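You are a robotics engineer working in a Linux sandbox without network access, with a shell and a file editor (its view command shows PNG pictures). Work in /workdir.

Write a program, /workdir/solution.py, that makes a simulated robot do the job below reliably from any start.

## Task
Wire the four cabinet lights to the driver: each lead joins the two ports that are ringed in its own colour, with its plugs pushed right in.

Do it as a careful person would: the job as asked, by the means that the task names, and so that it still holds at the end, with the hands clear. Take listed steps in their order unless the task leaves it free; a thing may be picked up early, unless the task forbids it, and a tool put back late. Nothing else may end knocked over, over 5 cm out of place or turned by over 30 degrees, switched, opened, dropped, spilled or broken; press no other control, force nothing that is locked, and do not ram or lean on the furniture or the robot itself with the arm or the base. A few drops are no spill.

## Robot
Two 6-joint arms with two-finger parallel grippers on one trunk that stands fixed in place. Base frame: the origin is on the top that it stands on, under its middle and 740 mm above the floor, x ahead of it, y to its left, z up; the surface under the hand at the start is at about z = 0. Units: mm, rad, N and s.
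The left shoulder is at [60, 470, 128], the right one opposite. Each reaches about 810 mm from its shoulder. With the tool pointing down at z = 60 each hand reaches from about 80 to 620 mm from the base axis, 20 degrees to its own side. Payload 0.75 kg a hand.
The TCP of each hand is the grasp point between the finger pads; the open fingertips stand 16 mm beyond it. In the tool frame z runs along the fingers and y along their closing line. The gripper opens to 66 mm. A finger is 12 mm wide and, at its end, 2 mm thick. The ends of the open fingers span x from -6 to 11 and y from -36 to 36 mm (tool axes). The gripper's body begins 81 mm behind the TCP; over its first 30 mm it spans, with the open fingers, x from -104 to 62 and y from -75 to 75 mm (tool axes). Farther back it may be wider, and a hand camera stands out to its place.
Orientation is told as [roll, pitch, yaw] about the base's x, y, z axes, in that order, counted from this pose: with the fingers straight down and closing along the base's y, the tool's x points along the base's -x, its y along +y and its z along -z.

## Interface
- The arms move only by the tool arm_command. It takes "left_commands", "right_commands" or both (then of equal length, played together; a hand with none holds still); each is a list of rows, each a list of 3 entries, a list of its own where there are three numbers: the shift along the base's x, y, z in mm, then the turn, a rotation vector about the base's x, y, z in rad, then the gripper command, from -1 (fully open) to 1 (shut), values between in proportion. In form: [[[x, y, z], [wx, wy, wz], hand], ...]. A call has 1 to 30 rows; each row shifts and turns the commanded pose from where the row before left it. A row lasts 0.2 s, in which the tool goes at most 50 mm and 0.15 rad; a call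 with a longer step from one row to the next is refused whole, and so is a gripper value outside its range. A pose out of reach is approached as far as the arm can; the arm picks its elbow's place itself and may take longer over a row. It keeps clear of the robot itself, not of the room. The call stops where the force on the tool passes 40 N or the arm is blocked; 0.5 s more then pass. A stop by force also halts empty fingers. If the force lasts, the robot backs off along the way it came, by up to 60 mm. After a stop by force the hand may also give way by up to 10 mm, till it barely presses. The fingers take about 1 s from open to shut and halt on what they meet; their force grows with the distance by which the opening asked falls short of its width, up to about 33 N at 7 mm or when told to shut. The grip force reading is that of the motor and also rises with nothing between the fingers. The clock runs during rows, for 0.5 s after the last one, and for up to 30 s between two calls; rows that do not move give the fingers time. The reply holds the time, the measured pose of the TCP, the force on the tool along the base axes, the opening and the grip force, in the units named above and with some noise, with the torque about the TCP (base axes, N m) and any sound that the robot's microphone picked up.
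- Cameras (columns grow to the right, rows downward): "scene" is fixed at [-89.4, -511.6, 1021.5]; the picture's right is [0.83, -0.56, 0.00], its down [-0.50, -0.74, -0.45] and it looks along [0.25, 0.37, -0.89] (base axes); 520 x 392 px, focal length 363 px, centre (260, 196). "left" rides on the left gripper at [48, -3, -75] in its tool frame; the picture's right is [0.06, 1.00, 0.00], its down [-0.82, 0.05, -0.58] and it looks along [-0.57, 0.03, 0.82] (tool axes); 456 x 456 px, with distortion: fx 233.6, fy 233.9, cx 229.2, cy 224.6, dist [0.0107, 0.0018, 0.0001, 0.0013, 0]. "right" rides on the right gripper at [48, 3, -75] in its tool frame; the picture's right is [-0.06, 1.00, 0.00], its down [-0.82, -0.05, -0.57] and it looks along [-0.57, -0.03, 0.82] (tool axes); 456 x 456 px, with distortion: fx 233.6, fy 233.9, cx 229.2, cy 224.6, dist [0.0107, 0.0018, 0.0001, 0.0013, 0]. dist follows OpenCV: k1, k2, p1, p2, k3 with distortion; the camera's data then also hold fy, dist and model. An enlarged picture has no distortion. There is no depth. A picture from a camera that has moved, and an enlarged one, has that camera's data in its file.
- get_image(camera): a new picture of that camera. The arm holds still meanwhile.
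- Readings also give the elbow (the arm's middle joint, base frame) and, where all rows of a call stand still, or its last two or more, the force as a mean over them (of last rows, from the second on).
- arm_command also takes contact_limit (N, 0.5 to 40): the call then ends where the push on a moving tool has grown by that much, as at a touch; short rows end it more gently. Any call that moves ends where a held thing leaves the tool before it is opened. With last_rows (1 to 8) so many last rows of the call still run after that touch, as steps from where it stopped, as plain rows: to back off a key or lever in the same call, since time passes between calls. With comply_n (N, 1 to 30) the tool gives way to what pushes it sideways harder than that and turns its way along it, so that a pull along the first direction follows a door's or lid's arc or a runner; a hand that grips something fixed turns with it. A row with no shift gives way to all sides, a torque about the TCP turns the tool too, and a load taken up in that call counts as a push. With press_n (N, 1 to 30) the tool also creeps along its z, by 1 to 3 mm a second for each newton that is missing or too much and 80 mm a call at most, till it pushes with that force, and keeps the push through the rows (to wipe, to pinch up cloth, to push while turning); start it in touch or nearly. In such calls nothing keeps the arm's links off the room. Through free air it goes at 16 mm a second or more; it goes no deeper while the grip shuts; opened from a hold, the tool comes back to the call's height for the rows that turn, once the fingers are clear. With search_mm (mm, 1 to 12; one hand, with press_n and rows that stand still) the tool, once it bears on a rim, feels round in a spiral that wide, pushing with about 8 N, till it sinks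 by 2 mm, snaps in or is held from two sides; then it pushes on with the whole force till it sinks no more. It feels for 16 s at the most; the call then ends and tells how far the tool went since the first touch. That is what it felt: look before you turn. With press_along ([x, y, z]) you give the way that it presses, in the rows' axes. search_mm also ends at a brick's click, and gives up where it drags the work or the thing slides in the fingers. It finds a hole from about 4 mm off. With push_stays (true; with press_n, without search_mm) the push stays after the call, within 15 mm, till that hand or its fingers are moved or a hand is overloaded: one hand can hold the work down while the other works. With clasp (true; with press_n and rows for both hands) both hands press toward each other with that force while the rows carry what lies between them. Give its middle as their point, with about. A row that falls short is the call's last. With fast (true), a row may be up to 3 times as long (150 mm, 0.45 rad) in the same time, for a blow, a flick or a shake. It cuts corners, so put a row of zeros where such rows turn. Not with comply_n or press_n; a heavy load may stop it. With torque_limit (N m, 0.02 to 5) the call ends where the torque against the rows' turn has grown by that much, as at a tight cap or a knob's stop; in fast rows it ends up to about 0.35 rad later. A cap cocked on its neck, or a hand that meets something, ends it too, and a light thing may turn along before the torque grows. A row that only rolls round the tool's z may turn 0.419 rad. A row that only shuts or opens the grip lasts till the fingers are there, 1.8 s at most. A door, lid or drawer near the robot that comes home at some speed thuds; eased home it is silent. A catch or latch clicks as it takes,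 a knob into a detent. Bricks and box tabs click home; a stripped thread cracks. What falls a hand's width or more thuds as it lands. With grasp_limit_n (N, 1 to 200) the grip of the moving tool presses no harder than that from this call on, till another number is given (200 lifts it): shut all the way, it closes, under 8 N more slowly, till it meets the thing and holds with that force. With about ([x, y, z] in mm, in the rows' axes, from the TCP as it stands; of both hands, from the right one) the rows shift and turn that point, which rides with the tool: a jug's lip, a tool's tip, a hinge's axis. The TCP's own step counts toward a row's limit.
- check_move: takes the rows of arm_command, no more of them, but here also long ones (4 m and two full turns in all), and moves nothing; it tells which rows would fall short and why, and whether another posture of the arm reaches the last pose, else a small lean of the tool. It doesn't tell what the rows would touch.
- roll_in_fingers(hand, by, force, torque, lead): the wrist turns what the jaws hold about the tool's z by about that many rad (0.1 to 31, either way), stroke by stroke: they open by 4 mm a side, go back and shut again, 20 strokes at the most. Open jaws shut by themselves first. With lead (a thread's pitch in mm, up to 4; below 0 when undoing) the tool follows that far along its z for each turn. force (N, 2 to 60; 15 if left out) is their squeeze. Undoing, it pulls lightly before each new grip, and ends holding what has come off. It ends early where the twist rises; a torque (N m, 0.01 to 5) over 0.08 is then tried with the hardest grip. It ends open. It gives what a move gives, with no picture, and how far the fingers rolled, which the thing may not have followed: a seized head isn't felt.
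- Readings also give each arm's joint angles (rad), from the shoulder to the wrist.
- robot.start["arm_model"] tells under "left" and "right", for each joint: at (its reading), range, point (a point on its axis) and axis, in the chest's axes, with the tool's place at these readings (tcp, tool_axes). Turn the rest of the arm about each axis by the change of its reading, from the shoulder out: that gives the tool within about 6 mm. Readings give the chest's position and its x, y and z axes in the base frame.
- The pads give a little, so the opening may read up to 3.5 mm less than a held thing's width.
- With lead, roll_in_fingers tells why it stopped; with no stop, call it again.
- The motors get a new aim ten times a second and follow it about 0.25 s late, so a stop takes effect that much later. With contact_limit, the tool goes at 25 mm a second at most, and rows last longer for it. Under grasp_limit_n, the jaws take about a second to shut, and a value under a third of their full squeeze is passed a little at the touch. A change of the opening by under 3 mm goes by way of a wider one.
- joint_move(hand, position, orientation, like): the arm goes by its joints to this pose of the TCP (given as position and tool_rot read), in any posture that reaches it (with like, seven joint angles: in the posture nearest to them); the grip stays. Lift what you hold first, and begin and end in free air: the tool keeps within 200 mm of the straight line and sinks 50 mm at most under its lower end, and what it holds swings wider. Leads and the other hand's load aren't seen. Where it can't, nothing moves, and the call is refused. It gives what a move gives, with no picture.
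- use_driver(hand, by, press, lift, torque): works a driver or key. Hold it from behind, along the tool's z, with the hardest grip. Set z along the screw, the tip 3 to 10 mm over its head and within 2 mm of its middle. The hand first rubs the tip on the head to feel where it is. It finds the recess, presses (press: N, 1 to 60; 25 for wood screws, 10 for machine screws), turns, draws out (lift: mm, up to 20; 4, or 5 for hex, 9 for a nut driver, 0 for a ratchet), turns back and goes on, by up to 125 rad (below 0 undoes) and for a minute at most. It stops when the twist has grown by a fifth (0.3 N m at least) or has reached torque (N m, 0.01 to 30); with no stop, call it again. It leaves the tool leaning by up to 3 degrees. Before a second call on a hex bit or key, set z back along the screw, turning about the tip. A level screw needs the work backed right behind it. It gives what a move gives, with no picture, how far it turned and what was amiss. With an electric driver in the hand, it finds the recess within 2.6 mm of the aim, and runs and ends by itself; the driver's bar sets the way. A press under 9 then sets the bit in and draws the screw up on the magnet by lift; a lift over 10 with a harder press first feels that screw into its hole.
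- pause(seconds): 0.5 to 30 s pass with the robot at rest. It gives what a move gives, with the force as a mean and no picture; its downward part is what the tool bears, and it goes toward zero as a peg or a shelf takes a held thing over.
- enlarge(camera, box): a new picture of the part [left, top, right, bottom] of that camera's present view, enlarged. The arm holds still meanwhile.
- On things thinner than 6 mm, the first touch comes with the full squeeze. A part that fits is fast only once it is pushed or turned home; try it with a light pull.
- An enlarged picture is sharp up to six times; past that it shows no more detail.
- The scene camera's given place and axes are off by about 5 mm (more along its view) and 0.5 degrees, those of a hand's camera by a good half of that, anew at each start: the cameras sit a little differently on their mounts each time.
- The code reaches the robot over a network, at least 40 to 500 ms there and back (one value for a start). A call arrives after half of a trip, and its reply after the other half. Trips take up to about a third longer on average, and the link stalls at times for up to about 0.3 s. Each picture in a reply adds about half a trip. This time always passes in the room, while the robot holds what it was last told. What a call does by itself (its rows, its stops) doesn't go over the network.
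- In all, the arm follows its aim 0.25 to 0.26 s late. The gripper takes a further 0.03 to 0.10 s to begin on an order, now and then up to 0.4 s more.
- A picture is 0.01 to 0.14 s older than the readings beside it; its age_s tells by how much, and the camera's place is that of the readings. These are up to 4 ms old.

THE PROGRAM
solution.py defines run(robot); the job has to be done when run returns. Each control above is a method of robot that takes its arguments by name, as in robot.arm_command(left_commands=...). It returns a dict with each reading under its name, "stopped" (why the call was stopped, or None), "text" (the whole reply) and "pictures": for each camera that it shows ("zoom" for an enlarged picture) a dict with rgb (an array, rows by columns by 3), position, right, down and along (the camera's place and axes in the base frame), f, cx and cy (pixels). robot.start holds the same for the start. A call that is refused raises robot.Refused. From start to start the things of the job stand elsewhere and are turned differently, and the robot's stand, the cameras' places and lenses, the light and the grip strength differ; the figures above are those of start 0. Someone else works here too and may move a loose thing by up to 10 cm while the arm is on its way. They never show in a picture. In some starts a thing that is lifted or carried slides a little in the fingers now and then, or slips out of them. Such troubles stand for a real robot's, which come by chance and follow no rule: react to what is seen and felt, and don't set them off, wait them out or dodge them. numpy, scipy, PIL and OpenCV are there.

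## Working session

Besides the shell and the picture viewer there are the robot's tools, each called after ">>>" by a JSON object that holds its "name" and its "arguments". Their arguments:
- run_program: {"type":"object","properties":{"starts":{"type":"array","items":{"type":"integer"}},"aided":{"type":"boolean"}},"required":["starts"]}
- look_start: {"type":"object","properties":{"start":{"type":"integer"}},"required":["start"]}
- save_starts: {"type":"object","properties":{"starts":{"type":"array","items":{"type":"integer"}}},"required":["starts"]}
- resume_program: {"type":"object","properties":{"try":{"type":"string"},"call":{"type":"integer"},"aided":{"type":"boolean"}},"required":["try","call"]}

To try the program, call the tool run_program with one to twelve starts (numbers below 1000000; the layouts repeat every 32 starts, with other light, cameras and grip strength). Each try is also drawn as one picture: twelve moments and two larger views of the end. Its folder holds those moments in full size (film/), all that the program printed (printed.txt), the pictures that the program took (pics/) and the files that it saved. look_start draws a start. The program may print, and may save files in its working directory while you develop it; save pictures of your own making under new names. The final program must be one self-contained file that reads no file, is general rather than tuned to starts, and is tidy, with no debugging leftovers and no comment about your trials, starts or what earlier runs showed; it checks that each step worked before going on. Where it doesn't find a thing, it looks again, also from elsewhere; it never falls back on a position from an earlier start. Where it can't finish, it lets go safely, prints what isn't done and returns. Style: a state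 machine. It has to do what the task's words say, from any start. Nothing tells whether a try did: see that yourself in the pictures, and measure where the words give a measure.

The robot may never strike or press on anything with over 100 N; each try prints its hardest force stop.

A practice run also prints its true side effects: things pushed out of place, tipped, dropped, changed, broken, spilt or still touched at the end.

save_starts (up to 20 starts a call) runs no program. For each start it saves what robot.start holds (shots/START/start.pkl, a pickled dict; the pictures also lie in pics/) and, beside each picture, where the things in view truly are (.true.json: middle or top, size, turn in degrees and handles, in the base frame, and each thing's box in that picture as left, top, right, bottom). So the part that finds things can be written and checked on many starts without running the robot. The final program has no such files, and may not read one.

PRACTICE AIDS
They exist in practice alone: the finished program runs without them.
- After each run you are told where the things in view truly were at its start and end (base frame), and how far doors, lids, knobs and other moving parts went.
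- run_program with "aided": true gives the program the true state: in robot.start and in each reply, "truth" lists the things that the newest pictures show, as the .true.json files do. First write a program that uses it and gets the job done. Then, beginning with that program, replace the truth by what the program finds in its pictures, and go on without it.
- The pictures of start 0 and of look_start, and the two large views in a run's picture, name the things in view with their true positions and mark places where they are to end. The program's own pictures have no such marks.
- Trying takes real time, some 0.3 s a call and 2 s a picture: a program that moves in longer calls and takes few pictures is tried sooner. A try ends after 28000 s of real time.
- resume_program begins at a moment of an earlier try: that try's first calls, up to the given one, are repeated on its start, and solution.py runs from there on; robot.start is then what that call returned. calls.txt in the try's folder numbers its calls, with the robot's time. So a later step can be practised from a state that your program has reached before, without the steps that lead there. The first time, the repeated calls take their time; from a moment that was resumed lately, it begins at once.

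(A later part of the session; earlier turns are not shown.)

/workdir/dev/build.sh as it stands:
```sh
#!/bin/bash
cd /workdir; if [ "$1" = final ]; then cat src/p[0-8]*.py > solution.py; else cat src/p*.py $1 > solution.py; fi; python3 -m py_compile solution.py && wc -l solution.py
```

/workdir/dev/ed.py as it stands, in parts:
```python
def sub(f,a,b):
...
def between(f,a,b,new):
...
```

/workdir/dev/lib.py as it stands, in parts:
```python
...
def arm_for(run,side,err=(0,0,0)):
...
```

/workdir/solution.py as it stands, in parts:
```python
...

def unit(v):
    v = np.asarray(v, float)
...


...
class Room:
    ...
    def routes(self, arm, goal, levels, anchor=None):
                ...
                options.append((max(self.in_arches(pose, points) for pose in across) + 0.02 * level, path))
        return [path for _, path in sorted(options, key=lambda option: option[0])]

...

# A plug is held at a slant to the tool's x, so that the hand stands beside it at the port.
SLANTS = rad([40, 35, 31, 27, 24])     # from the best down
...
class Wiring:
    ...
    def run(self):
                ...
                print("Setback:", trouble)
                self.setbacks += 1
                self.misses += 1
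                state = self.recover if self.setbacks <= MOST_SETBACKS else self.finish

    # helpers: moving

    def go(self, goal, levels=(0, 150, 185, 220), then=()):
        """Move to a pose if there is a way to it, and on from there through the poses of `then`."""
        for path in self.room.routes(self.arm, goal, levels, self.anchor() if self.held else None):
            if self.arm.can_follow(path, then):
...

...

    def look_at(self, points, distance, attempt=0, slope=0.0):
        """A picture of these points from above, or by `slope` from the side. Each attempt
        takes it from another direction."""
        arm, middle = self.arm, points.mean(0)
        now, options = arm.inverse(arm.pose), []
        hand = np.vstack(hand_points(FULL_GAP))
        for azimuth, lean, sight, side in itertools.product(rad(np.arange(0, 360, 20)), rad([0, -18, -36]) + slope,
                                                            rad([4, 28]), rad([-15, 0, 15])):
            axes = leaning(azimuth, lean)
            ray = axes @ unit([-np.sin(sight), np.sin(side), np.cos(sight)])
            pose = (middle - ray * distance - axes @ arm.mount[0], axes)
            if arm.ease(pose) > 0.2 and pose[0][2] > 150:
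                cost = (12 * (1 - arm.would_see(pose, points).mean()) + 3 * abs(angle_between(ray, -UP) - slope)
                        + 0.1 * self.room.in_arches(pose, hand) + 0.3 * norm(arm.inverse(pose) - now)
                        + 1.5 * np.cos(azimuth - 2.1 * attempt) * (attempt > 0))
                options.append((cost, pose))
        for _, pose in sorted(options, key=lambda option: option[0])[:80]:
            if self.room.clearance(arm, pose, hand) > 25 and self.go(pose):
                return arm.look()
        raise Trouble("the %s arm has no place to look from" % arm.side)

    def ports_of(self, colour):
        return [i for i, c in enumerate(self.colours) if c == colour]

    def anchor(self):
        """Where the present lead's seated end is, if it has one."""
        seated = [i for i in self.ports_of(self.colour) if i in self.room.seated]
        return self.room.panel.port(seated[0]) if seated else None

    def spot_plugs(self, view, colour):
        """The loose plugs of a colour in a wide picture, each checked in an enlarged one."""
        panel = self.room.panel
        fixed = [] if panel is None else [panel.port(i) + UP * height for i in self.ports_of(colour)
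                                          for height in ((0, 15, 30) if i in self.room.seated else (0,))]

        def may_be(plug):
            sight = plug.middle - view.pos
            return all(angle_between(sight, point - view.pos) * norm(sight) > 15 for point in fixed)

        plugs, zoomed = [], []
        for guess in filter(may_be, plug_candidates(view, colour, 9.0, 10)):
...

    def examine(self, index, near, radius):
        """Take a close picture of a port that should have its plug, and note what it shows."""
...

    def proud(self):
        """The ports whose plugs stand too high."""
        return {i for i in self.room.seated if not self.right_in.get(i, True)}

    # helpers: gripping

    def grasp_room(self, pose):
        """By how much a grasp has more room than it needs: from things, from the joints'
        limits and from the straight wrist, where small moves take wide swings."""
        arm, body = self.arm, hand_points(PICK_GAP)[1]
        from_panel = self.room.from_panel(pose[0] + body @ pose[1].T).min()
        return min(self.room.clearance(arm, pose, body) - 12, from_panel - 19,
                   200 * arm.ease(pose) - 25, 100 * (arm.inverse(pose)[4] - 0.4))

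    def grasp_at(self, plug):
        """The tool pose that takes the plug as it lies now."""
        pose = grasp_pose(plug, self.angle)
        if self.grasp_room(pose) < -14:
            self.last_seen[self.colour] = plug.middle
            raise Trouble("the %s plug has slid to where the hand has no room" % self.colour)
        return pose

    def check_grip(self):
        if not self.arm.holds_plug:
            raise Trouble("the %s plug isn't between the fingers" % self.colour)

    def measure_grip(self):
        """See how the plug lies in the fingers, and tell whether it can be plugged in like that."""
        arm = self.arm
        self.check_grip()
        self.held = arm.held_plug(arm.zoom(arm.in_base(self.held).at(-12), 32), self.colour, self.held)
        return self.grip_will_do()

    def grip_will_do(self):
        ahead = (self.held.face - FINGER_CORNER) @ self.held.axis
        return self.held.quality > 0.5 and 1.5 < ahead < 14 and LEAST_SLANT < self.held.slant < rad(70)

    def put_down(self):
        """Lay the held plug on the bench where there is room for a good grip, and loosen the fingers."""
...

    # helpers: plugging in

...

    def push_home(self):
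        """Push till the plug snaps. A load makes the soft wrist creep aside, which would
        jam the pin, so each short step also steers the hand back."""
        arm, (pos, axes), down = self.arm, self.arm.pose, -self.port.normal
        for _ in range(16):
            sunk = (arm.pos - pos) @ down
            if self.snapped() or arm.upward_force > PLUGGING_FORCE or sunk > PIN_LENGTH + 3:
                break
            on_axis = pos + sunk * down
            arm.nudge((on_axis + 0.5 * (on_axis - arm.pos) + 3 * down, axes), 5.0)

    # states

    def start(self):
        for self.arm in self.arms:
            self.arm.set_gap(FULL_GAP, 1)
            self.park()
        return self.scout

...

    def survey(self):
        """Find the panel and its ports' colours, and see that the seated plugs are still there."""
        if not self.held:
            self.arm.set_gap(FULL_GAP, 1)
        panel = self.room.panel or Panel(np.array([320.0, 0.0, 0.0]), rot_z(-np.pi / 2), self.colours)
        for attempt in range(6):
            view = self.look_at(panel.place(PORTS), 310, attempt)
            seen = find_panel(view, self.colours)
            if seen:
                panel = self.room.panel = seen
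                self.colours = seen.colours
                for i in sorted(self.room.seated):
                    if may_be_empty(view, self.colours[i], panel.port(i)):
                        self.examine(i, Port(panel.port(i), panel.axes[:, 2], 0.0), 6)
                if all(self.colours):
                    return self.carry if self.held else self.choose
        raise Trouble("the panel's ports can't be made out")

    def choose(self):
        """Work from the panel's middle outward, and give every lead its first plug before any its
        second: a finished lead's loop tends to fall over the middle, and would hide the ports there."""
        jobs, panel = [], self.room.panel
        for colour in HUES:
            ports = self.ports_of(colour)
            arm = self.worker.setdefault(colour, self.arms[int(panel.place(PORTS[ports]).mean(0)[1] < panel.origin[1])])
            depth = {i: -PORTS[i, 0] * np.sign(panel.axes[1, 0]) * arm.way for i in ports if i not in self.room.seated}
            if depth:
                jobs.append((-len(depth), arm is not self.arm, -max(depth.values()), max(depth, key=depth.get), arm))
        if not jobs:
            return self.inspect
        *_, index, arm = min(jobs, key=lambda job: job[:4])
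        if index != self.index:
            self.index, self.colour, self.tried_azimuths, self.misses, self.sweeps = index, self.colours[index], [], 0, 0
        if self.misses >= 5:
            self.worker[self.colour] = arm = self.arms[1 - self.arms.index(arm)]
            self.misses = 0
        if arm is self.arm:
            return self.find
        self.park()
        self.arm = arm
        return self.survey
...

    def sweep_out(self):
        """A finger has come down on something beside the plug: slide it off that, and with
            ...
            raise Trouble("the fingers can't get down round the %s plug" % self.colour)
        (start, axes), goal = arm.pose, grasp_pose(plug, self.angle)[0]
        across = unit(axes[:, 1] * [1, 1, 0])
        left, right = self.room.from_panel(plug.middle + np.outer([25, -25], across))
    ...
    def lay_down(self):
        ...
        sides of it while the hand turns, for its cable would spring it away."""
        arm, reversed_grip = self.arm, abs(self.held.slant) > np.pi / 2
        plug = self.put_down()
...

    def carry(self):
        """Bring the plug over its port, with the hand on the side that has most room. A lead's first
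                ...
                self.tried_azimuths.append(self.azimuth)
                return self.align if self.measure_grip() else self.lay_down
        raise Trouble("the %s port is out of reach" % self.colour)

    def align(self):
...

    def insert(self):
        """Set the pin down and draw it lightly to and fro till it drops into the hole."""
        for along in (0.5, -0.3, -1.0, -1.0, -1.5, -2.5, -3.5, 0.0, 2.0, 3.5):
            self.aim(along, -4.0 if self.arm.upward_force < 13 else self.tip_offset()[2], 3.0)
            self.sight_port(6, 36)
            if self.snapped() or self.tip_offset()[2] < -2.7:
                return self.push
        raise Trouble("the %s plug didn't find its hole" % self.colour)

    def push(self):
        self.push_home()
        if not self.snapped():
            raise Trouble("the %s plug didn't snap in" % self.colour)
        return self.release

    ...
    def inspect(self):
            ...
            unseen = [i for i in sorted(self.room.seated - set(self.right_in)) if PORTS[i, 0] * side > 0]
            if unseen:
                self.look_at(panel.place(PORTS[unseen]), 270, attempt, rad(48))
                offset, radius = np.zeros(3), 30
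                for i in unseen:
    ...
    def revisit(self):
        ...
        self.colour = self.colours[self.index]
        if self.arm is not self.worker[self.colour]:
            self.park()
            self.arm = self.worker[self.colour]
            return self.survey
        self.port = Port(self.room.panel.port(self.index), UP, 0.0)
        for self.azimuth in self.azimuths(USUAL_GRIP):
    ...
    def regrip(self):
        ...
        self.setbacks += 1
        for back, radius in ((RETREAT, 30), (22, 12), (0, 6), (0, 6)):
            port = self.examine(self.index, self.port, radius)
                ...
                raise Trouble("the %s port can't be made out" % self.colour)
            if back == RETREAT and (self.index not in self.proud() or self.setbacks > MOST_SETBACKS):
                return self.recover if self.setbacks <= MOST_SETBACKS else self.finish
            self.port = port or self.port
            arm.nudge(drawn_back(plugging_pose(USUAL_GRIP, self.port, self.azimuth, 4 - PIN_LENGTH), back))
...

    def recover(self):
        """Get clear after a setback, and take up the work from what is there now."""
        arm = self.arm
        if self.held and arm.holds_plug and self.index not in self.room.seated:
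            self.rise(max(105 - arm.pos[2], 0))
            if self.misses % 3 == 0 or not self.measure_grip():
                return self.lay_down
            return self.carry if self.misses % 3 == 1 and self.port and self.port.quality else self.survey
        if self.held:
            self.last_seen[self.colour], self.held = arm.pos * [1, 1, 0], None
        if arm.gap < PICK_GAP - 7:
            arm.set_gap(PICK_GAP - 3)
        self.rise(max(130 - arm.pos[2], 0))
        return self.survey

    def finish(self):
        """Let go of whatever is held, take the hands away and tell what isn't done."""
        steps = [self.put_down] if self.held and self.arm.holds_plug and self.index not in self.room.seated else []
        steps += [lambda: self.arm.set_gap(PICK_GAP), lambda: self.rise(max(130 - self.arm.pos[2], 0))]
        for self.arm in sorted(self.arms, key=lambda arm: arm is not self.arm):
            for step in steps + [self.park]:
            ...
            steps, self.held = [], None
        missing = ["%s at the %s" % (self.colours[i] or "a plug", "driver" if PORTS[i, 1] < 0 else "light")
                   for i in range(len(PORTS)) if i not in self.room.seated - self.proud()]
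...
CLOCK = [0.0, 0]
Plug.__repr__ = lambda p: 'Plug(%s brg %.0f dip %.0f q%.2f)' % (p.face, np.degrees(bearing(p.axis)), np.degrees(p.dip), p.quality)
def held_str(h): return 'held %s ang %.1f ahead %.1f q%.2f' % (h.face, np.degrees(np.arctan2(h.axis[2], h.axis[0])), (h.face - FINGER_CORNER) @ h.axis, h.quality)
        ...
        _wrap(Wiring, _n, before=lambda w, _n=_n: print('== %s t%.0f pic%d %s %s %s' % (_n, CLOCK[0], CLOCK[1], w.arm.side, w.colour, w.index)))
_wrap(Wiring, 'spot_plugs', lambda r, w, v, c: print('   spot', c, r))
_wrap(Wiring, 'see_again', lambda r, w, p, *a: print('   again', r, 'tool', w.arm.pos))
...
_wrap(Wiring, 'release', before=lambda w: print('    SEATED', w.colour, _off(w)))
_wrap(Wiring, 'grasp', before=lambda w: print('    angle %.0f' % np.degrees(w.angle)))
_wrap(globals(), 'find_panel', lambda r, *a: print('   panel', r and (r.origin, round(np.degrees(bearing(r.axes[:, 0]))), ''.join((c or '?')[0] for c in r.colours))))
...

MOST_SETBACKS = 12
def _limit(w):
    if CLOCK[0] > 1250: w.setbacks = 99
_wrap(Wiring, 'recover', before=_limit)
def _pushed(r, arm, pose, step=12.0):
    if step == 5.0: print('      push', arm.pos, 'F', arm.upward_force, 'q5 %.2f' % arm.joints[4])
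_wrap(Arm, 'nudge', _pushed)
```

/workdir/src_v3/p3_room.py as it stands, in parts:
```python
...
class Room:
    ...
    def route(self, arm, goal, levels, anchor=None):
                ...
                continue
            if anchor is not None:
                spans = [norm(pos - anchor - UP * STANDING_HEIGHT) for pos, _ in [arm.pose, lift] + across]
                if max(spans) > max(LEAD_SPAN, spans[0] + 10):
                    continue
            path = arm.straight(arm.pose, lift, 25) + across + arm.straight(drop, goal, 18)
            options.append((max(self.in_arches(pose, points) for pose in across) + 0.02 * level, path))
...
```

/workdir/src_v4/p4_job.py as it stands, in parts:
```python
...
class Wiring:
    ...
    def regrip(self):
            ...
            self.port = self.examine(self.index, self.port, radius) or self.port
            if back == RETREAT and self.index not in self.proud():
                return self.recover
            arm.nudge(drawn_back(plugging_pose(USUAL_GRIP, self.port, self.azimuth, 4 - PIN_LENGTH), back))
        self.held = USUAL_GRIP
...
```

```bash
cd /workdir; cat > /tmp/e2.py <<'EOF'
from ed import *
between(J,"# A plug is held at a slant","    # helpers: moving",'''PLUGGING_FORCE = 22.0
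RETREAT = 45.0     # how far the fingers draw back from a plug that they have let go
MOST_STEPS = 320


class Wiring:
    """A state machine: each state is a method that does one step, checks it and gives the next."""

    def __init__(self, robot):
        self.robot = robot
        self.sounds = []
        self.arms = [Arm(robot, side, self.sounds) for side in ("left", "right")]
        self.arm = self.arms[0]
        self.room = Room()
        self.last_seen, self.worker = {}, {}     # for each lead, where it lay and which arm is to take it
        self.right_in = {}                       # for each port, whether its plug was last seen to stand right in
        self.colour = self.index = self.port = self.azimuth = self.hold = self.held = None
        self.plugs, self.tried_holds, self.tried_places, self.tried_azimuths = [], [], [], []
        self.misses = self.sweeps = 0

    def run(self):
        state, steps = self.start, 0
        while state:
            try:
                state = state()
            except (Trouble, self.robot.Refused) as trouble:
                print("Setback:", trouble)
                self.misses += 1
                state = self.recover
            steps += 1
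            if steps > MOST_STEPS and state not in (None, self.release):
                state = self.finish

    # helpers: the leads

    @property
    def colours(self):
        return self.room.panel.colours if self.room.panel else None

    def ports_of(self, colour):
        return [i for i, c in enumerate(self.colours) if c == colour]

    def owner(self, colour):
        """The arm on whose side a lead's ports are."""
        panel = self.room.panel
        return self.arms[int(panel.place(PORTS[self.ports_of(colour)]).mean(0)[1] < panel.origin[1])]

    def hand_over(self):
        self.worker[self.colour] = self.arms[1 - self.arms.index(self.arm)]

    def anchor(self):
        """Where the present lead's seated end is, if it has one."""
        seated = [i for i in self.ports_of(self.colour) if i in self.room.seated]
        return self.room.panel.port(seated[0]) if seated else None

    def tether(self):
        """The same, while the hand holds the lead's other end."""
        return self.anchor() if self.held else None

    def proud(self):
        """The ports whose plugs stand too high."""
        return {i for i in self.room.seated if not self.right_in.get(i, True)}

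''')
sub(J,"levels, self.anchor() if self.held else None)","levels, self.tether())")
between(J,"    def look_at(self","    def examine(",'''    def look_at(self, points, distance, attempt=0, slope=0.0):
        """A picture of these points from above, or by `slope` from the side; None if the hand
        has no place to look from. Each attempt takes it from another direction."""
        arm, middle, tether = self.arm, points.mean(0), self.tether()
        now, options = arm.inverse(arm.pose), []
        hand = np.vstack(hand_points(FULL_GAP))
        for azimuth, lean, sight, side in itertools.product(rad(np.arange(0, 360, 20)), rad([0, -18, -36]) + slope,
                                                            rad([4, 28]), rad([-15, 0, 15])):
            axes = leaning(azimuth, lean)
            ray = axes @ unit([-np.sin(sight), np.sin(side), np.cos(sight)])
            pose = (middle - ray * distance - axes @ arm.mount[0], axes)
            if arm.ease(pose) > 0.15 and pose[0][2] > 150:
                cost = (12 * (1 - arm.would_see(pose, points).mean()) + 3 * abs(angle_between(ray, -UP) - slope)
                        + 0.1 * self.room.in_arches(pose, hand) + 0.3 * norm(arm.inverse(pose) - now)
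                        + 0.2 * max(self.room.span(pose, tether) - 190, 0)
                        + 1.5 * np.cos(azimuth - 2.1 * attempt) * (attempt > 0))
                options.append((cost, pose))
        for _, pose in sorted(options, key=first)[:80]:
            if self.room.clearance(arm, pose, hand) > 25 and self.go(pose):
                return arm.look()
        return None

    def spot_plugs(self, view):
        """The present lead's loose plugs in a wide picture, each checked in an enlarged one."""
        ports = self.ports_of(self.colour)
        fixed = [self.room.panel.port(i) + UP * height for i in ports
                 for height in ((0, 15, 30) if i in self.room.seated else (0,))]

        def may_be(plug):
            sight = plug.middle - view.pos
            return all(angle_between(sight, point - view.pos) * norm(sight) > 15 for point in fixed)

        plugs, zoomed = [], []
        for guess in filter(may_be, plug_candidates(view, self.colour, 9.0, 10)):
            if len(zoomed) < 4 and all(norm(guess.middle - place) > 48 for place in zoomed):
                zoomed.append(guess.middle)
                for plug in loose_plugs(self.arm.zoom(guess.middle, 75), self.colour, (9.0, 40.0), may_be):
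                    if (plug.quality > 0.72 and plug.misfit < 0.26
                            and all(norm(plug.middle - other.middle) > 11 for other in plugs)):
                        plugs.append(plug)
            if len(plugs) >= len(set(ports) - self.room.seated):
                break
        return plugs

    def see_again(self, plug, half_widths=(42, 70)):
        for half_width in half_widths:
            view = self.arm.zoom(plug.middle, half_width)
            found = loose_plugs(view, self.colour, (plug.middle[2],),
                                lambda p: norm(p.middle - plug.middle) < 0.8 * half_width, [plug])
            if found:
                plug = min(found, key=lambda p: norm(p.middle - plug.middle) + 20 * angle_between(p.axis, plug.axis))
                self.last_seen[self.colour] = plug.middle
                return plug
        raise Trouble("the %s plug isn't where it was" % self.colour)

''')
between(J,"    def proud(self):\n        \"\"\"The ports whose plugs stand too high.\"\"\"\n        return {i for i in self.room.seated if not self.right_in.get(i, True)}\n\n    # helpers: gripping","    def check_grip",'''    # helpers: gripping

    def least_lean(self):
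        """The hand can't lean far back over a lead that arches up to its seated end."""
        return rad(-60 if self.anchor() is None else -33)

    def holds(self, plug, choice=HOLDS, least_room=0.0):
        """The holds that the hand has room for on this plug, each with its cost."""
        options = []
        for hold in choice:
            room = self.room.grasp_room(self.arm, grasp_pose(plug, hold))
            if room > least_room and (hold.backward or hold.lean > self.least_lean()):
                tried = sum(2.0 for place, other in self.tried_holds
                            if norm(place - plug.middle) < 30 and other[:2] == hold[:2]
                            and abs(other.lean - hold.lean) < rad(10))
                options.append((hold_cost(plug, hold) + 0.15 * max(8 - room, 0) + tried, hold))
        return options

    def grasp_at(self, plug):
        """The tool pose that takes the plug as it lies now; the hand's lean is suited to that."""
        options = self.holds(plug, [hold for hold in HOLDS if hold[:2] == self.hold[:2]], -12.0)
        if not options:
            raise Trouble("the %s plug has slid to where the hand has no room" % self.colour)
        self.hold = min(options, key=lambda option: option[0] + abs(option[1].lean - self.hold.lean) / rad(9)
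                        + 0.8 * (option[1] != self.hold))[1]
        return grasp_pose(plug, self.hold)

''')
sub(J,"LEAST_SLANT < self.held.slant < rad(70)","LEAST_SLANT < self.held.slant < MOST_SLANT")
between(J,"    def put_down(self):","    # helpers: plugging in",'''    def places_to_lay(self):
        """Places on the bench for the held plug, each with the arm that could take it well there, the
        best first. A lead with a seated end stays put only if it is stretched out away from that end."""
        now, anchor, options = self.arm.in_base(self.held), self.anchor(), []
        if anchor is None:
            places = [([x, y * self.arm.way], way) for x in range(140, 561, 60) for y in range(40, 521, 60)
                      for way in rad(np.arange(0, 360, 30))]
        else:
            places = [((anchor + reach * heading(way))[:2], way) for reach in (229, 206)
                      for way in rad(np.arange(0, 360, 10))]
        hold = Hold(False, 0.0, max(-BEST_SLANT, self.least_lean() + rad(4)))
        for (xy, way), taker in itertools.product(places, {self.arm, self.owner(self.colour)}):
            plug = Plug(np.r_[xy, BODY_RADIUS], heading(way))
            if self.room.from_panel(np.array([plug.tip, plug.tail])).min() < 25:
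                continue
            room = min(self.room.grasp_room(taker, grasp_pose(Plug(plug.face, heading(way + off)), hold))
                       for off in rad([-18, 0, 18]))
            cost = (0.04 * norm((plug.middle - now.middle)[:2]) + 3 * angle_between(plug.axis, now.axis)
                    - min(room, 25) + 40 * (taker is not self.owner(self.colour))
                    + sum(max(15 - 0.15 * norm(plug.face - tried), 0) for tried in self.tried_places))
            if room > -10:
                options.append((cost, plug, taker))
        return [option[1:] for option in sorted(options, key=first)]

    def put_down(self):
        """Lay the held plug on the bench, loosen the fingers and tell how it lies."""
        arm = self.arm
        for place, taker in self.places_to_lay():
            pos, axes = laying_pose(self.held, place, self.least_lean() + rad(5))
            if self.room.grasp_room(arm, (pos, axes)) > 0 and self.go((pos + UP * 45, axes), (0, 100, 140, 180, 220)):
                break
        else:
            raise Trouble("there is no room to lay the %s plug down" % self.colour)
        self.tried_places.append(place.face)
        arm.nudge((pos + UP * 20, axes))
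        self.lower_to_touch(39)
        plug, self.held = arm.in_base(self.held), None
        self.last_seen[self.colour], self.worker[self.colour] = plug.middle, taker
        arm.set_gap(LOOSE_GAP)
        return plug

''')
between(J,"    def push_home(self):","    def survey(self):",'''    def push_home(self):
        """Push till the plug snaps, and a little more. A load makes the soft wrist creep aside,
        which would jam the pin, so each short step also steers the hand back."""
        arm, (pos, axes), down, steps_left = self.arm, self.arm.pose, -self.port.normal, 16
        while steps_left and arm.upward_force < PLUGGING_FORCE and (arm.pos - pos) @ down < PIN_LENGTH + 3:
            on_axis = pos + (arm.pos - pos) @ down * down
            arm.nudge((on_axis + 0.5 * (on_axis - arm.pos) + 3 * down, axes), 5.0)
            steps_left = min(steps_left - 1, 2) if self.snapped() else steps_left - 1

    # states

    def start(self):
        for self.arm in self.arms[::-1]:
            self.arm.set_gap(FULL_GAP, 1)
            self.park()
        return self.survey

''')
between(J,"    def survey(self):","    def sweep_out(self):",'''    def survey(self):
        """Find the panel and its ports' colours, and see that the seated plugs are still there."""
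        if not self.held:
            self.arm.set_gap(FULL_GAP, 1)
        ports = (self.room.panel or Panel(np.array([320.0, 0.0, 0.0]), rot_z(-np.pi / 2), None)).place(PORTS)
        for attempt, (x, y) in enumerate(((0, 0), (0, 0), (0, -90), (0, 90), (60, 0), (-60, 0))):
            view = self.look_at(ports + [x, y, 0], 310, attempt and attempt + self.misses)
            panel = view and find_panel(view, self.colours)
            if panel:
                self.room.panel = panel
                for i in sorted(self.room.seated):
                    if may_be_empty(view, self.colours[i], panel.port(i)):
                        self.examine(i, Port(panel.port(i), panel.axes[:, 2], 0.0), 6)
                return self.carry if self.held else self.choose
        if not self.held:
            self.park()
            self.arm = self.arms[1 - self.arms.index(self.arm)]
        raise Trouble("the panel's ports can't be made out")

    def choose(self):
        """Work from the panel's middle outward, and give every lead its first plug before any its
        second: a finished lead's loop tends to fall over the middle, and would hide the ports there."""
        jobs = []
        for colour in HUES:
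            owner = self.owner(colour)
            depth = {i: -PORTS[i, 0] * np.sign(self.room.panel.axes[1, 0]) * owner.way
                     for i in self.ports_of(colour) if i not in self.room.seated}
            if depth:
                jobs.append((-len(depth), self.worker.setdefault(colour, owner) is not self.arm,
                             -max(depth.values()), max(depth, key=depth.get)))
        if not jobs:
            return self.inspect
        index = min(jobs)[-1]
        if self.index in self.room.seated or self.index is None:
            self.index, self.colour, self.misses, self.sweeps = index, self.colours[index], 0, 0
            self.tried_holds, self.tried_places, self.tried_azimuths = [], [], []
        if self.worker[self.colour] is self.arm:
            return self.find
        self.park()
        self.arm = self.worker[self.colour]
        return self.survey

    def find(self):
        """Look for a loose plug of the lead that this hand can take: where it should be, then all about."""
        arm, anchor = self.arm, self.anchor()
        likely = self.last_seen.get(self.colour, np.array([400.0, 410.0 * arm.way, 0.0]))
        if anchor is None:
            radius = 160
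            places = [likely, likely] + [np.array([x, y * arm.way, 0.0]) for y in (280, 460, 80) for x in (290, 460)]
        else:
            radius = 110
            places = [anchor + reach * heading(bearing(likely - anchor) - arm.way * rad(aside))
                      for reach in (160, 110) for aside in (15, 75, -50, 135, 200)]
        for attempt, place in enumerate(places, self.misses):
            view = self.look_at(place * [1, 1, 0] + np.vstack([circle(50, 4), circle(radius, 8)]), 310, attempt)
            if view:
                arm.learn_mount(view)
                self.plugs = self.spot_plugs(view)
                if any(self.holds(plug) for plug in self.plugs):
                    return self.approach
                if self.plugs and anchor is not None:
                    self.last_seen[self.colour] = self.plugs[0].middle
                    break
        self.hand_over()
        raise Trouble("the %s hand finds no %s plug that it can take" % (arm.side, self.colour))

    def approach(self):
        """Bring the open fingers over the plug that is easiest to take."""
        options = [(cost - plug.quality, plug, hold) for plug in self.plugs for cost, hold in self.holds(plug)]
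        for _, plug, self.hold in sorted(options, key=first)[:25]:
            pos, axes = grasp_pose(plug, self.hold)
            if self.go((pos + UP * 75, axes), then=[(pos, axes)]):
                self.plugs = [self.see_again(plug, (70, 120))]
                pos, axes = self.grasp_at(self.plugs[0])
                self.arm.set_gap(PICK_GAP, 1)
                self.arm.nudge((pos + UP * 24, axes))
                return self.grasp
        self.hand_over()
        raise Trouble("no grip on the %s plug is within reach" % self.colour)

    def grasp(self):
        """Go down round the plug, shut the fingers and lift it."""
        arm, plug, touch = self.arm, self.plugs[0], self.touch_force()
        for attempt in range(6):
            self.plugs = [plug] = [self.see_again(plug)]
            goal, axes = self.grasp_at(plug)
            pos = np.r_[goal[:2], max(goal[2], self.lowest(touch)) if attempt else goal[2] + 3.5]
            off = pos - arm.pos
            if attempt and norm(off[:2]) < 1.6 and abs(off[2]) < 1.3 and norm(rotvec_of(axes @ arm.axes.T)) < 0.1:
                break
            arm.nudge((pos, axes), 6.0)
        self.tried_holds.append((plug.middle, self.hold))
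        if arm.pos[2] - goal[2] > 6.0:
            return self.sweep_out
        taken = arm.in_tool(plug)
        self.held = Plug(taken.face * [1, 0, 1], taken.axis * [1, 0, 1])
        arm.set_gap(0.0, 6)
        self.check_grip()
        self.rise(55)
        self.check_grip()
        return self.carry if not self.hold.backward and self.measure_grip() else self.lay_down

''')
sub(J,"grasp_pose(plug, self.angle)[0]\n        across","grasp_pose(plug, self.hold)[0]\n        across")
between(J,"        arm, reversed_grip = self.arm","    def carry(self):",'''        arm, backward = self.arm, self.held.axis[0] < 0
        plug = self.put_down()
        if backward or self.worker[self.colour] is not arm:
            arm.set_gap(PICK_GAP, 1)
            self.rise(70)
            return self.survey
        self.plugs, self.hold = [plug], Hold(False, 0.0, -BEST_SLANT)
        pos, axes = self.grasp_at(plug)
        arm.nudge((pos + UP * 2, axes))
        return self.grasp

''')
sub(J,'''                return self.align if self.measure_grip() else self.lay_down
        raise Trouble("the %s port is out of reach" % self.colour)
''','''                return self.align if self.measure_grip() else self.lay_down
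        return self.lay_down
''')
between(J,"    def insert(self):","    def push(self):",'''    def insert(self):
        """Set the pin down and draw it lightly along till it drops into the hole.
        Failing that, lift it and set it down again farther to either side."""
        for stroke in ((0.5, -0.3, -1.0, -1.0, -1.5, -2.5), (2.2, 1.2), (-3.0, -4.0), (3.8, 3.0), (-5.0,)):
            if stroke[0] != 0.5:
                self.steer(stroke[0], 3.0, 0.8)
            for along in stroke:
                self.aim(along, -4.0 if self.arm.upward_force < 13 else self.tip_offset()[2], 3.0)
                self.sight_port(6, 36)
                if self.snapped() or self.tip_offset()[2] < -2.7:
                    return self.push
        raise Trouble("the %s plug didn't find its hole" % self.colour)

''')
sub(J,'''            if unseen:
                self.look_at(panel.place(PORTS[unseen]), 270, attempt, rad(48))
                offset''','''            if unseen and self.look_at(panel.place(PORTS[unseen]), 270, attempt, rad(48)):
                offset''')
sub(J,'''        if self.arm is not self.worker[self.colour]:
            self.park()
            self.arm = self.worker[self.colour]
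            return self.survey
        self.port''','''        if self.arm is not self.owner(self.colour):
            self.park()
            self.arm = self.owner(self.colour)
            return self.survey
        self.port''')
sub(J,"        self.setbacks += 1\n        for back","        for back")
sub(J,'''            if back == RETREAT and (self.index not in self.proud() or self.setbacks > MOST_SETBACKS):
                return self.recover if self.setbacks <= MOST_SETBACKS else self.finish
''','''            if back == RETREAT and self.index not in self.proud():
                return self.recover
''')
between(J,"    def recover(self):","    def finish",'''    def recover(self):
        """Get clear after a setback, and take up the work from what is there now."""
        arm = self.arm
        if self.held and arm.holds_plug and self.index not in self.room.seated:
            arm.mend_posture()
            self.rise(max(105 - arm.pos[2], 0))
            if self.misses % 3 == 0 or self.held.axis[0] < 0 or not self.measure_grip():
                return self.lay_down
            return self.carry if self.port and self.port.quality else self.survey
        if self.held:
            self.last_seen[self.colour], self.held = arm.pos * [1, 1, 0], None
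        if arm.gap < PICK_GAP - 7:
            arm.set_gap(PICK_GAP - 3)
        arm.mend_posture()
        self.rise(max(130 - arm.pos[2], 0))
        if self.colour and self.misses % 7 == 6:
            self.hand_over()
        return self.survey

''')
sub(J,'''(self.colours[i] or "a plug", "driver"''','''(self.colours[i] if self.colours else "a plug", "driver"''')
sub(H,'''def unit(v):''','''def first(option):
    return option[0]


def unit(v):''')
sub(R,"sorted(options, key=lambda option: option[0])","sorted(options, key=first)")
sub(D,"_wrap(Wiring, 'spot_plugs', lambda r, w, v, c: print('   spot', c, r))","_wrap(Wiring, 'spot_plugs', lambda r, w, v: print('   spot', w.colour, r))")
sub(D,"_wrap(Wiring, 'grasp', before=lambda w: print('    angle %.0f' % np.degrees(w.angle)))","_wrap(Wiring, 'grasp_at', lambda r, w, p: print('    hold', w.hold.backward, np.degrees(w.hold[1:]), 'room %.0f' % w.room.grasp_room(w.arm, r)))")
sub(D,"dip %.0f q%.2f)' % (p.face, np.degrees(bearing(p.axis)), np.degrees(p.dip), p.quality)","dip %.0f q%.2f m%.2f)' % (p.face, np.degrees(bearing(p.axis)), np.degrees(p.dip), p.quality, p.misfit)")
between(D,"MOST_SETBACKS = 12","def _pushed",'''def _limit(w):
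    global MOST_STEPS
    if CLOCK[0] > 1200: MOST_STEPS = 0
for _n in 'recover lay_down regrip survey'.split(): _wrap(Wiring, _n, before=_limit)
_wrap(Wiring, 'put_down', lambda r, w: print('    laid', r, w.worker[w.colour].side))
''')
EOF
PYTHONPATH=dev python3 /tmp/e2.py; dev/build.sh; python3 -m pyflakes solution.py 2>/dev/null | head; grep -n "self.angle\|setbacks\|SLANTS\|LEAD_REACH" src/*.py
```

```text
1740 solution.py
```

```bash
cd /workdir; ls dev; ls shots/0; python3 -c "
import json;d=json.load(open('shots/0/pics/000_scene.true.json')) if __import__('os').path.exists('shots/0/pics/000_scene.true.json') else None
print(d)" | cut -c1-1500; find shots/0 -type f
```

```text
again_024.pkl
againset.py
base.py
brief.sh
build.sh
e1.py
e2.py
e3.py
e4.py
e5.py
e6.py
ecommon.py
ed.py
heldset.py
kin.py
last.sh
lib.py
log.sh
m.py
mont.py
mp.sh
pics.sh
ports_024.pkl
portset.py
pushstat.py
second.py
spy.py
stat2.py
sum.sh
t1.py
t10.py
t11.py
t12.py
t13.py
t14.py
t15.py
t16.py
t17.py
t18.py
t19.py
t2.py
t20.py
t21.py
t22.py
t23.py
t24.py
t25.py
t26.py
t27.py
t28.py
t29.py
t3.py
t30.py
t4.py
t5.py
t6.py
t7.py
t8.py
t9.py
x1.py
x2.py
zs.py
pics
start.pkl
{'time_s': 0.0, 'things': [{'name': 'red light lead', 'centre': [321.0, 550.0, 3.0], 'corners': [[295.0, 609.0, 2.0], [314.0, 467.0, 6.0], [352.0, 474.0, 6.0], [333.0, 611.0, 2.0]], 'top_z': 7.0, 'box': [185, 48, 214, 72]}, {'name': 'red barrel plug', 'centre': [315.0, 446.0, 7.0], 'size': [13.0, 13.0, 44.0], 'yaw': -53.0, 'tilt': 90, 'foot_top_z': [0.0, 13.0]}, {'name': 'red barrel plug', 'centre': [356.0, 454.0, 7.0], 'size': [13.0, 13.0, 44.0], 'yaw': -165.0, 'tilt': 90, 'foot_top_z': [0.0, 13.0]}, {'name': 'yellow light lead', 'centre': [242.0, 593.0, 3.0], 'corners': [[215.0, 655.0, 2.0], [221.0, 496.0, 6.0], [279.0,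 534.0, 6.0], [256.0, 653.0, 2.0]], 'top_z': 7.0, 'box': [161, 49, 190, 77]}, {'name': 'yellow barrel plug', 'centre': [217.0, 475.0, 6.0], 'size': [13.0, 13.0, 44.0], 'yaw': -10.0, 'tilt': 90, 'foot_top_z': [-1.0, 14.0]}, {'name': 'yellow barrel plug', 'centre': [278.0, 514.0, 6.0], 'size': [13.0, 13.0, 44.0], 'yaw': 179.0, 'tilt': 90, 'foot_top_z': [-1.0, 13.0]}, {'name': 'green light lead', 'centre': [437.0, -457.0, 3.0], 'corners': [[416.0, -377.0, 6.0], [418.0, -519.0, 2.0], [456.0, -517.0, 2.0], [458.0, -377.0, 6.0]], 'top_z': 7.0, 'box': [377, 224, 420, 271]}, {'name': 'green barrel plug', 'centre': [416.0, -356.0, 7.0], 'size': [13.0, 13.0, 44.0], 'yaw': -170.0, 'tilt': 90, 'foot_top_z': [0.0, 13.0], 'box': [367, 220, 378, 232]}, {'name': 'green barrel plug', 'centre': [458.0, -356.0, 7.0], 'size': [13.0, 13.0, 44.0], 'yaw': -27.0, 'tilt': 90, 'foot_t
shots/0/start.pkl
shots/0/pics/000_scene.png
shots/0/pics/000_left.json
shots/0/pics/000_left.png
shots/0/pics/000_scene.json
shots/0/pics/000_scene.true.json
shots/0/pics/000_right.true.json
shots/0/pics/000_right.png
shots/0/pics/000_left.true.json
shots/0/pics/000_right.json
```

```bash
cd /workdir; python3 -c "
import json;d=json.load(open('shots/0/pics/000_scene.true.json'))
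for t in d['things'][8:]: print({k:v for k,v in t.items() if k not in('box','corners')})" | cut -c1-260; ls shots | wc -l; cat dev/portset.py | head -50; cat dev/sum.sh dev/log.sh dev/brief.sh
```

```text
{'name': 'green barrel plug', 'centre': [458.0, -356.0, 7.0], 'size': [13.0, 13.0, 44.0], 'yaw': -27.0, 'tilt': 90, 'foot_top_z': [0.0, 13.0]}
{'name': 'blue light lead', 'centre': [285.0, -461.0, 3.0], 'top_z': 7.0}
{'name': 'blue barrel plug', 'centre': [239.0, -369.0, 7.0], 'size': [13.0, 13.0, 44.0], 'yaw': -29.0, 'tilt': 90, 'foot_top_z': [0.0, 13.0]}
{'name': 'blue barrel plug', 'centre': [279.0, -358.0, 7.0], 'size': [13.0, 13.0, 44.0], 'yaw': 3.0, 'tilt': 90, 'foot_top_z': [0.0, 13.0]}
{'name': 'cabinet light panel', 'centre': [251.0, 49.0, 21.0], 'size': [400.0, 200.0, 42.0], 'yaw': -108.0, 'tilt': 0, 'foot_top_z': [0.0, 42.0]}
32
import re,glob,pickle,sys,json,numpy as np
out=[]
for R in sorted(glob.glob('/workdir/runs/%s_*'%sys.argv[1]),key=lambda r:int(r.split('start')[1])):
    L=open(R+'/printed.txt').read().split('\n'); P=[None]+sorted(glob.glob(R+'/pics/*.png'))[3:]
    heads=[(i,re.match(r'== (\w+) t(\d+) pic(\d+) (\w+) (\w+) (\w+)',l)) for i,l in enumerate(L) if l.startswith('== ')]
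    prev=None; mount={}
    for (i,m),(j,m2) in zip(heads,heads[1:]):
        for l in L[i:j]:
            a=re.match(r'   mount \[array\(\[(.*?)\]',l)
            if a and m[1]!='scout': mount.setdefault(m[4],[]).append([float(x) for x in a[1].split(',')])
        if m[1] not in('align','insert'): prev=None; continue
        ag=[re.match(r'    port \[(.*?)\] q([\d.]+) off along (\S+) across (\S+) h (\S+) az (\S+) held \[(.*?)\] ang (\S+) ahead \S+ q(\S+)',l) for l in L[i:j]]; ag=[a for a in ag if a]
        if int(m2[3])-int(m[3])!=len(ag): continue
        for k,a in enumerate(ag):
            c=[float(x) for x in a[1].split()]
            out.append(dict(run=R.split('/')[-1],pic=int(m[3])+k+1,f=P[int(m[3])+k+1],colour=m[5],side=m[4],state=m[1],k=k,centre=c,prev=prev,q=float(a[2]),off=[float(a[n]) for n in(3,4,5)],az=float(a[6]),face=[float(x) for x in a[7].split()],ang=float(a[8]),hq=float(a[9]),err=np.median(mount.get(m[4],[[0,0,0]]),0),stale=prev==c))
            prev=c
pickle.dump(out,open('/workdir/dev/ports_%s.pkl'%sys.argv[1],'wb')); print(len(out),sum(o['stale'] for o in out))
#!/bin/bash
# sum.sh runprefix : one block a start with the notable events
cd /workdir; for R in runs/$1*; do
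echo "## $R: $(grep -c SEATED $R/printed.txt) seated, $(grep -c '== lay_down' $R/printed.txt) lay, $(grep -c "heard: pop" $R/printed.txt) pop, $(grep -c "heard: thud" $R/printed.txt) thud; $(grep -E 'All four|Not plugged' $R/printed.txt)"
awk '/^== /{last=$0} /^Setback|^Not at rest|Traceback|Error/{print "   " NR ": " last " | " $0}' $R/printed.txt | cut -c1-150 | head -${N:-7}; done
#!/bin/bash
# log.sh run [from] [to]
cd /workdir; R=$(ls -d runs/$1* | tail -1)
grep -v -E "^      [lr] t.*\['stops so far[^,]*, the hardest at [0-9]+ N'\] *$" $R/printed.txt | grep -v "^   mount" | sed -n "${2:-1},${3:-9999}p" | cut -c1-${W:-190}
#!/bin/bash
# brief.sh run from to : compact log
cd /workdir; R=$(ls -d runs/$1* | tail -1)
sed -n "${2:-1},${3:-9999}p" $R/printed.txt | grep -v "^   mount" | sed -E "s/'stopped in row [0-9]+ \((left|right) hand\): it sank.*//; s/the (left|right) tool went since the first touch/went/; s/Plug\(//g; s/ held \[[^]]*\]//; s/ +/ /g; s/\[ /[/g; s/\.[0-9]([] ])/\1/g; s/\.([] ])/\1/g" | cut -c1-${W:-130}
```

```bash
cd /workdir; cat > dev/t31.py <<'EOF'
exec(open('/workdir/dev/lib.py').read())
import collections
class Rb:
    class Refused(Exception): pass
    def __init__(s,st): s.start=st
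COL=['yellow','red','blue','green','red','yellow','green','blue']
t0=time.time()
for s in range(0,32):
    st=pickle.load(open(f'shots/{s}/start.pkl','rb')); w=Wiring(Rb(st))
    T={}
    for cam in ('scene','left','right'):
        for t in json.load(open(f'shots/{s}/pics/000_{cam}.true.json'))['things']: T[(t['name'],tuple(t['centre']))]=t
    pan=[t for t in T.values() if 'panel' in t['name']][0]
    w.room.panel=Panel(np.r_[pan['centre'][:2],0.],rot_z(rad(pan['yaw'])),COL)
    out=[]
    for c in HUES:
        w.colour=c; w.arm=w.owner(c); w.room.seated=set(); best=[]
        for t in T.values():
            if t['name']==c+' barrel plug':
                a=heading(rad(t['yaw'])); p=Plug(np.array(t['centre'])+12.5*a,a)
                h=Wiring.holds(w,p); best.append(min([x[0] for x in h],default=99))
        # anchored places
        pl=[]
        for i in w.ports_of(c):
            w.room.seated={i}; w.held=USUAL_GRIP; w.arm.pos=w.room.panel.port(i)+UP*100; w.arm.axes=leaning(w.arm.way*1.2,0.3)
            o=w.places_to_lay(); n=0; top=None
            for place,taker in o:
                pose=laying_pose(w.held,place,w.least_lean()+rad(5))
                if w.room.grasp_room(w.arm,pose)>0:
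                    n+=1
                    if top is None: top=min(w.room.grasp_room(taker, grasp_pose(Plug(place.face, rot_z(off)@place.axis), Hold(False,0,rad(-29)))) for off in rad([-18,0,18]))
            pl.append('%d/%.0f'%(n,top if top is not None else -99)); w.held=None
        out.append('%s %s %s'%(c[0],'%.1f'%min(best) if best else '--',' '.join(pl)))
    print(s,pan['centre'][:2],pan['yaw'],' | '.join(out))
print(time.time()-t0)
EOF
python3 dev/t31.py
```

```text
0 [251.0, 49.0] -108.0 r 0.0 8/12 34/26 | y 0.0 18/17 17/6 | g 0.0 12/2 19/6 | b 4.6 3/-3 42/26
1 [256.0, 0.0] -81.0 r 0.0 5/-3 40/26 | y 0.0 15/2 22/6 | g 0.9 17/6 17/6 | b -- 6/-3 34/26
2 [340.0, -5.0] -78.0 r 0.0 8/7 36/26 | y 0.0 20/8 13/6 | g 0.0 20/17 8/-2 | b 0.0 7/17 33/26
3 [280.0, 15.0] -94.0 r 0.0 7/-3 36/25 | y 0.0 19/9 18/6 | g 0.0 16/4 17/6 | b 7.8 4/-3 38/25
4 [283.0, -5.0] -103.0 r 0.0 6/1 32/26 | y 0.0 18/15 12/6 | g 0.0 14/3 22/6 | b -- 5/-3 40/26
5 [262.0, 16.0] -94.0 r 0.1 7/-3 35/25 | y 0.0 18/9 19/6 | g 0.0 16/4 19/6 | b 1.9 5/-3 38/25
6 [308.0, 63.0] -109.0 r 0.0 11/17 31/26 | y 0.0 20/17 16/6 | g 0.0 12/2 14/6 | b 0.0 1/-3 40/26
7 [334.0, 26.0] -92.0 r 0.0 10/11 36/26 | y 0.0 21/17 14/6 | g 0.0 20/7 9/-0 | b 0.0 7/6 34/26
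8 [276.0, 31.0] -92.0 r 0.0 6/-3 37/26 | y 0.0 18/8 22/6 | g 0.0 15/3 13/6 | b -- 2/-3 38/26
9 [266.0, 76.0] -105.0 r 0.0 9/16 33/25 | y 0.0 21/16 20/6 | g 4.6 12/4 13/6 | b -- 2/-3 39/25
10 [276.0, -57.0] -77.0 r 0.0 2/-3 38/26 | y 0.0 12/3 15/6 | g 0.0 20/17 21/6 | b -- 9/15 35/26
11 [407.0, -33.0] -71.0 r 0.0 3/5 36/26 | y 0.0 18/17 8/-2 | g 3.2 17/17 2/-2 | b 0.0 8/17 19/26
12 [258.0, -9.0] -90.0 r 0.0 5/-3 37/26 | y 0.0 15/2 19/6 | g 0.0 16/2 21/6 | b 0.0 5/-3 36/26
13 [261.0, 96.0] -77.0 r 0.0 6/-3 23/18 | y 0.0 15/11 25/6 | g 0.0 12/2 4/-2 | b 4.0 0/-99 29/26
14 [259.0, -12.0] -73.0 r 0.0 5/-3 40/26 | y 0.0 13/1 24/6 | g 0.0 17/17 15/6 | b -- 6/0 33/26
15 [300.0, -30.0] -93.0 r 0.0 2/-3 36/26 | y 0.0 17/2 11/6 | g 0.0 17/8 21/6 | b 0.0 6/-3 36/26
16 [394.0, -84.0] -97.0 r 10.4 4/17 18/26 | y 0.0 16/17 2/-1 | g 0.0 21/17 18/6 | b 7.5 11/17 36/26
17 [276.0, 92.0] -80.0 r 0.0 8/3 26/21 | y 0.0 18/13 23/6 | g -- 11/2 4/-2 | b -- 0/-99 28/26
18 [356.0, 45.0] -84.0 r 0.0 11/16 35/25 | y 0.0 22/16 17/6 | g 0.0 17/16 4/-1 | b 0.0 6/16 27/25
19 [298.0, 35.0] -77.0 r 0.0 5/-3 40/26 | y 0.0 16/3 25/6 | g 0.0 17/8 8/-2 | b 2.0 3/-3 32/26
20 [267.0, 61.0] -89.0 r 0.0 7/2 37/26 | y 0.0 19/12 22/6 | g 0.0 14/2 10/6 | b 0.5 1/-3 38/26
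21 [257.0, 14.0] -92.0 r 0.0 5/-3 37/26 | y -- 17/4 21/6 | g 0.0 15/3 18/6 | b 0.0 4/-3 38/26
22 [305.0, -21.0] -91.0 r 0.0 3/-3 36/26 | y 0.0 18/3 11/6 | g 0.0 18/6 19/6 | b 0.0 8/-3 36/26
23 [244.0, 57.0] -103.0 r 0.0 8/8 37/26 | y 0.0 19/17 19/6 | g 0.0 12/3 17/6 | b 0.0 2/-3 40/26
24 [271.0, 75.0] -87.0 r 0.0 7/-1 34/26 | y 0.0 19/11 23/6 | g 0.0 13/2 8/-2 | b 3.3 1/-10 36/26
25 [265.0, -11.0] -95.0 r 0.0 5/-3 36/25 | y 0.0 18/4 15/6 | g -- 17/4 21/6 | b 0.0 6/-3 38/25
26 [307.0, -58.0] -81.0 r 0.0 2/-3 40/26 | y 0.0 14/2 11/6 | g 0.0 21/17 18/6 | b -- 10/12 34/26
27 [267.0, 43.0] -104.0 r 0.0 8/8 35/25 | y 0.0 19/16 20/6 | g 0.0 14/4 18/6 | b 0.0 4/-3 38/25
28 [297.0, 21.0] -104.0 r 0.0 7/8 35/25 | y 0.0 20/16 13/6 | g 0.0 15/4 18/6 | b 0.0 4/-3 39/25
29 [302.0, 56.0] -76.0 r 0.0 6/-3 38/23 | y 0.0 18/4 24/6 | g 0.0 16/9 5/-1 | b 0.0 1/-4 29/25
30 [245.0, 102.0] -102.0 r 0.0 10/17 34/26 | y 0.0 14/17 21/6 | g 0.0 9/0 12/6 | b -- 0/-99 39/26
31 [335.0, -52.0] -74.0 r 0.0 3/1 40/25 | y 0.0 15/3 11/6 | g 0.0 20/16 13/6 | b 0.0 11/16 28/25
22.49548649787903
```

```bash
cd /workdir; cat > dev/t32.py <<'EOF'
exec(open('/workdir/dev/lib.py').read())
O=pickle.load(open('dev/ports_024.pkl','rb'))
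O=[o for o in O if not o['stale']][::3]
d=[];miss=0
for o in O:
    v=loadview(o['f']); a=arm_for(o['run'],o['side']); ax=v.axes@a.mount[1].T; v.pos=v.pos+ax@np.array(o['err'])
    p=find_port(v,o['colour'],np.array(o['centre'])+[1.5,-1,1],UP,6)
    if p is None: miss+=1; print('none',o['run'],o['pic'],o['q']); continue
    e=p.centre-o['centre']; s=unit(p.centre-v.pos); d.append((norm(e-(e@s)*s),e@s,p.quality-o['q']))
d=np.array(d); print(len(d),miss,np.percentile(d[:,0],[50,90,99,100]),np.percentile(np.abs(d[:,1]),[50,90,99,100]),np.percentile(d[:,2],[0,5,50,95,100]))
EOF
time python3 dev/t32.py
```

```text
177 0 [0.06 0.13 0.3  0.38] [0.06 0.3  1.64 3.61] [-0.04 -0.    0.    0.14  0.39]
real	0m8.459s
user	0m8.375s
sys	0m0.152s
```

```bash
cd /workdir; cat > /tmp/e3.py <<'EOF'
from ed import *
sub(J,'''            places = [((anchor + reach * heading(way))[:2], way) for reach in (229, 206)
                      for way in rad(np.arange(0, 360, 10))]
''','''            places = [((anchor + reach * heading(way))[:2], way + off) for way in rad(np.arange(0, 360, 10))
                      for reach, off in ((229, 0.0), (206, 0.0), (215, 0.4), (215, -0.4))]
''')
sub(J,'''            if room > -10:
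                options.append((cost, plug, taker))
        return [option[1:] for option in sorted(options, key=first)]
''','''            if anchor is not None:
                cost += 20 * abs(wrap(way - bearing(plug.face - anchor)))
            options.append((cost, plug, taker))
        return [option[1:] for option in sorted(options, key=first)]
''')
sub(J,'''        for place, taker in self.places_to_lay():
            pos, axes = laying_pose(self.held, place, self.least_lean() + rad(5))
''','''        for (place, taker), lean in itertools.product(self.places_to_lay(), (self.least_lean() + rad(5), rad(-15))):
            pos, axes = laying_pose(self.held, place, lean)
''')
EOF
PYTHONPATH=dev python3 /tmp/e3.py; sed -i 's/for s in range(0,32)/for s in (0,13,17,24,30,11,16)/' dev/t31.py; python3 dev/t31.py
cat > dev/x3.py <<'EOF'

def run(robot):
    global VERBOSE
    VERBOSE = True
    w = Wiring(robot); w.start(); arm = w.arm
    print(arm.side, arm.joints, arm.inverse(arm.pose))
    # drive out of reach
    arm.follow(arm.straight(arm.pose, (np.array([560., 300, 200]), leaning(0.3, -0.3)), 25))
    for k in range(3):
        r = arm.command([[[20, -8, 0], [0, 0, 0], -1]] * 5); print(np.round(arm.joints, 2).tolist(), np.round(arm.inverse(arm.pose), 2).tolist())
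    r = arm.command([[[-20, 8, 0], [0, 0, 0], -1]] * 3); print(np.round(arm.joints, 2).tolist(), np.round(arm.inverse(arm.pose), 2).tolist())
    r = arm.command([[[20, -8, 0], [0, 0, 0], -1]] * 5); print(np.round(arm.joints, 2).tolist(), np.round(arm.inverse(arm.pose), 2).tolist())
    arm.mend_posture(); print('mended', arm.pos, np.round(arm.joints, 2).tolist(), np.round(arm.inverse(arm.pose), 2).tolist())
    # flipped elbow on purpose
    q = arm.inverse(arm.pose); q[2] = 0.06; pos, axes = arm.forward(q)
    try:
        r = robot.joint_move(hand=arm.side, position=pos.tolist(), like=np.insert(q, 2, 0).tolist(), orientation=Rotation.from_matrix(axes @ FINGERS_DOWN).as_euler("xyz").tolist())
        arm.read(r); print(r['text'][:300]); print('flipped', arm.pos, np.round(arm.joints, 2).tolist())
    except robot.Refused as e: print('refused', e)
    arm.mend_posture(); print('mended', arm.pos, np.round(arm.joints, 2).tolist(), np.round(arm.inverse(arm.pose), 2).tolist())
    w.park()
EOF
dev/build.sh dev/x3.py
```

```text
0 [251.0, 49.0] -108.0 r 0.0 25/12 89/26 | y 0.0 57/17 51/6 | g 0.0 36/2 47/6 | b 4.6 15/-3 89/26
13 [261.0, 96.0] -77.0 r 0.0 20/-3 62/18 | y 0.0 48/11 53/6 | g 0.0 40/2 17/-2 | b 4.0 9/-3 73/26
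17 [276.0, 92.0] -80.0 r 0.0 25/3 71/21 | y 0.0 56/13 58/6 | g -- 39/2 21/-2 | b -- 8/-8 74/26
24 [271.0, 75.0] -87.0 r 0.0 22/-1 84/26 | y 0.0 55/11 51/6 | g 0.0 42/2 25/-2 | b 3.3 10/-10 88/26
30 [245.0, 102.0] -102.0 r 0.0 29/17 80/26 | y 0.0 48/17 52/6 | g 0.0 28/0 34/6 | b -- 5/-3 85/26
11 [407.0, -33.0] -71.0 r 0.0 18/5 87/26 | y 0.0 60/17 27/6 | g 3.2 54/17 15/-2 | b 0.0 26/17 53/26
16 [394.0, -84.0] -97.0 r 10.4 19/17 57/26 | y 0.0 48/17 6/-1 | g 0.0 62/17 38/6 | b 7.5 35/17 91/26
10.649363279342651
1762 solution.py
```

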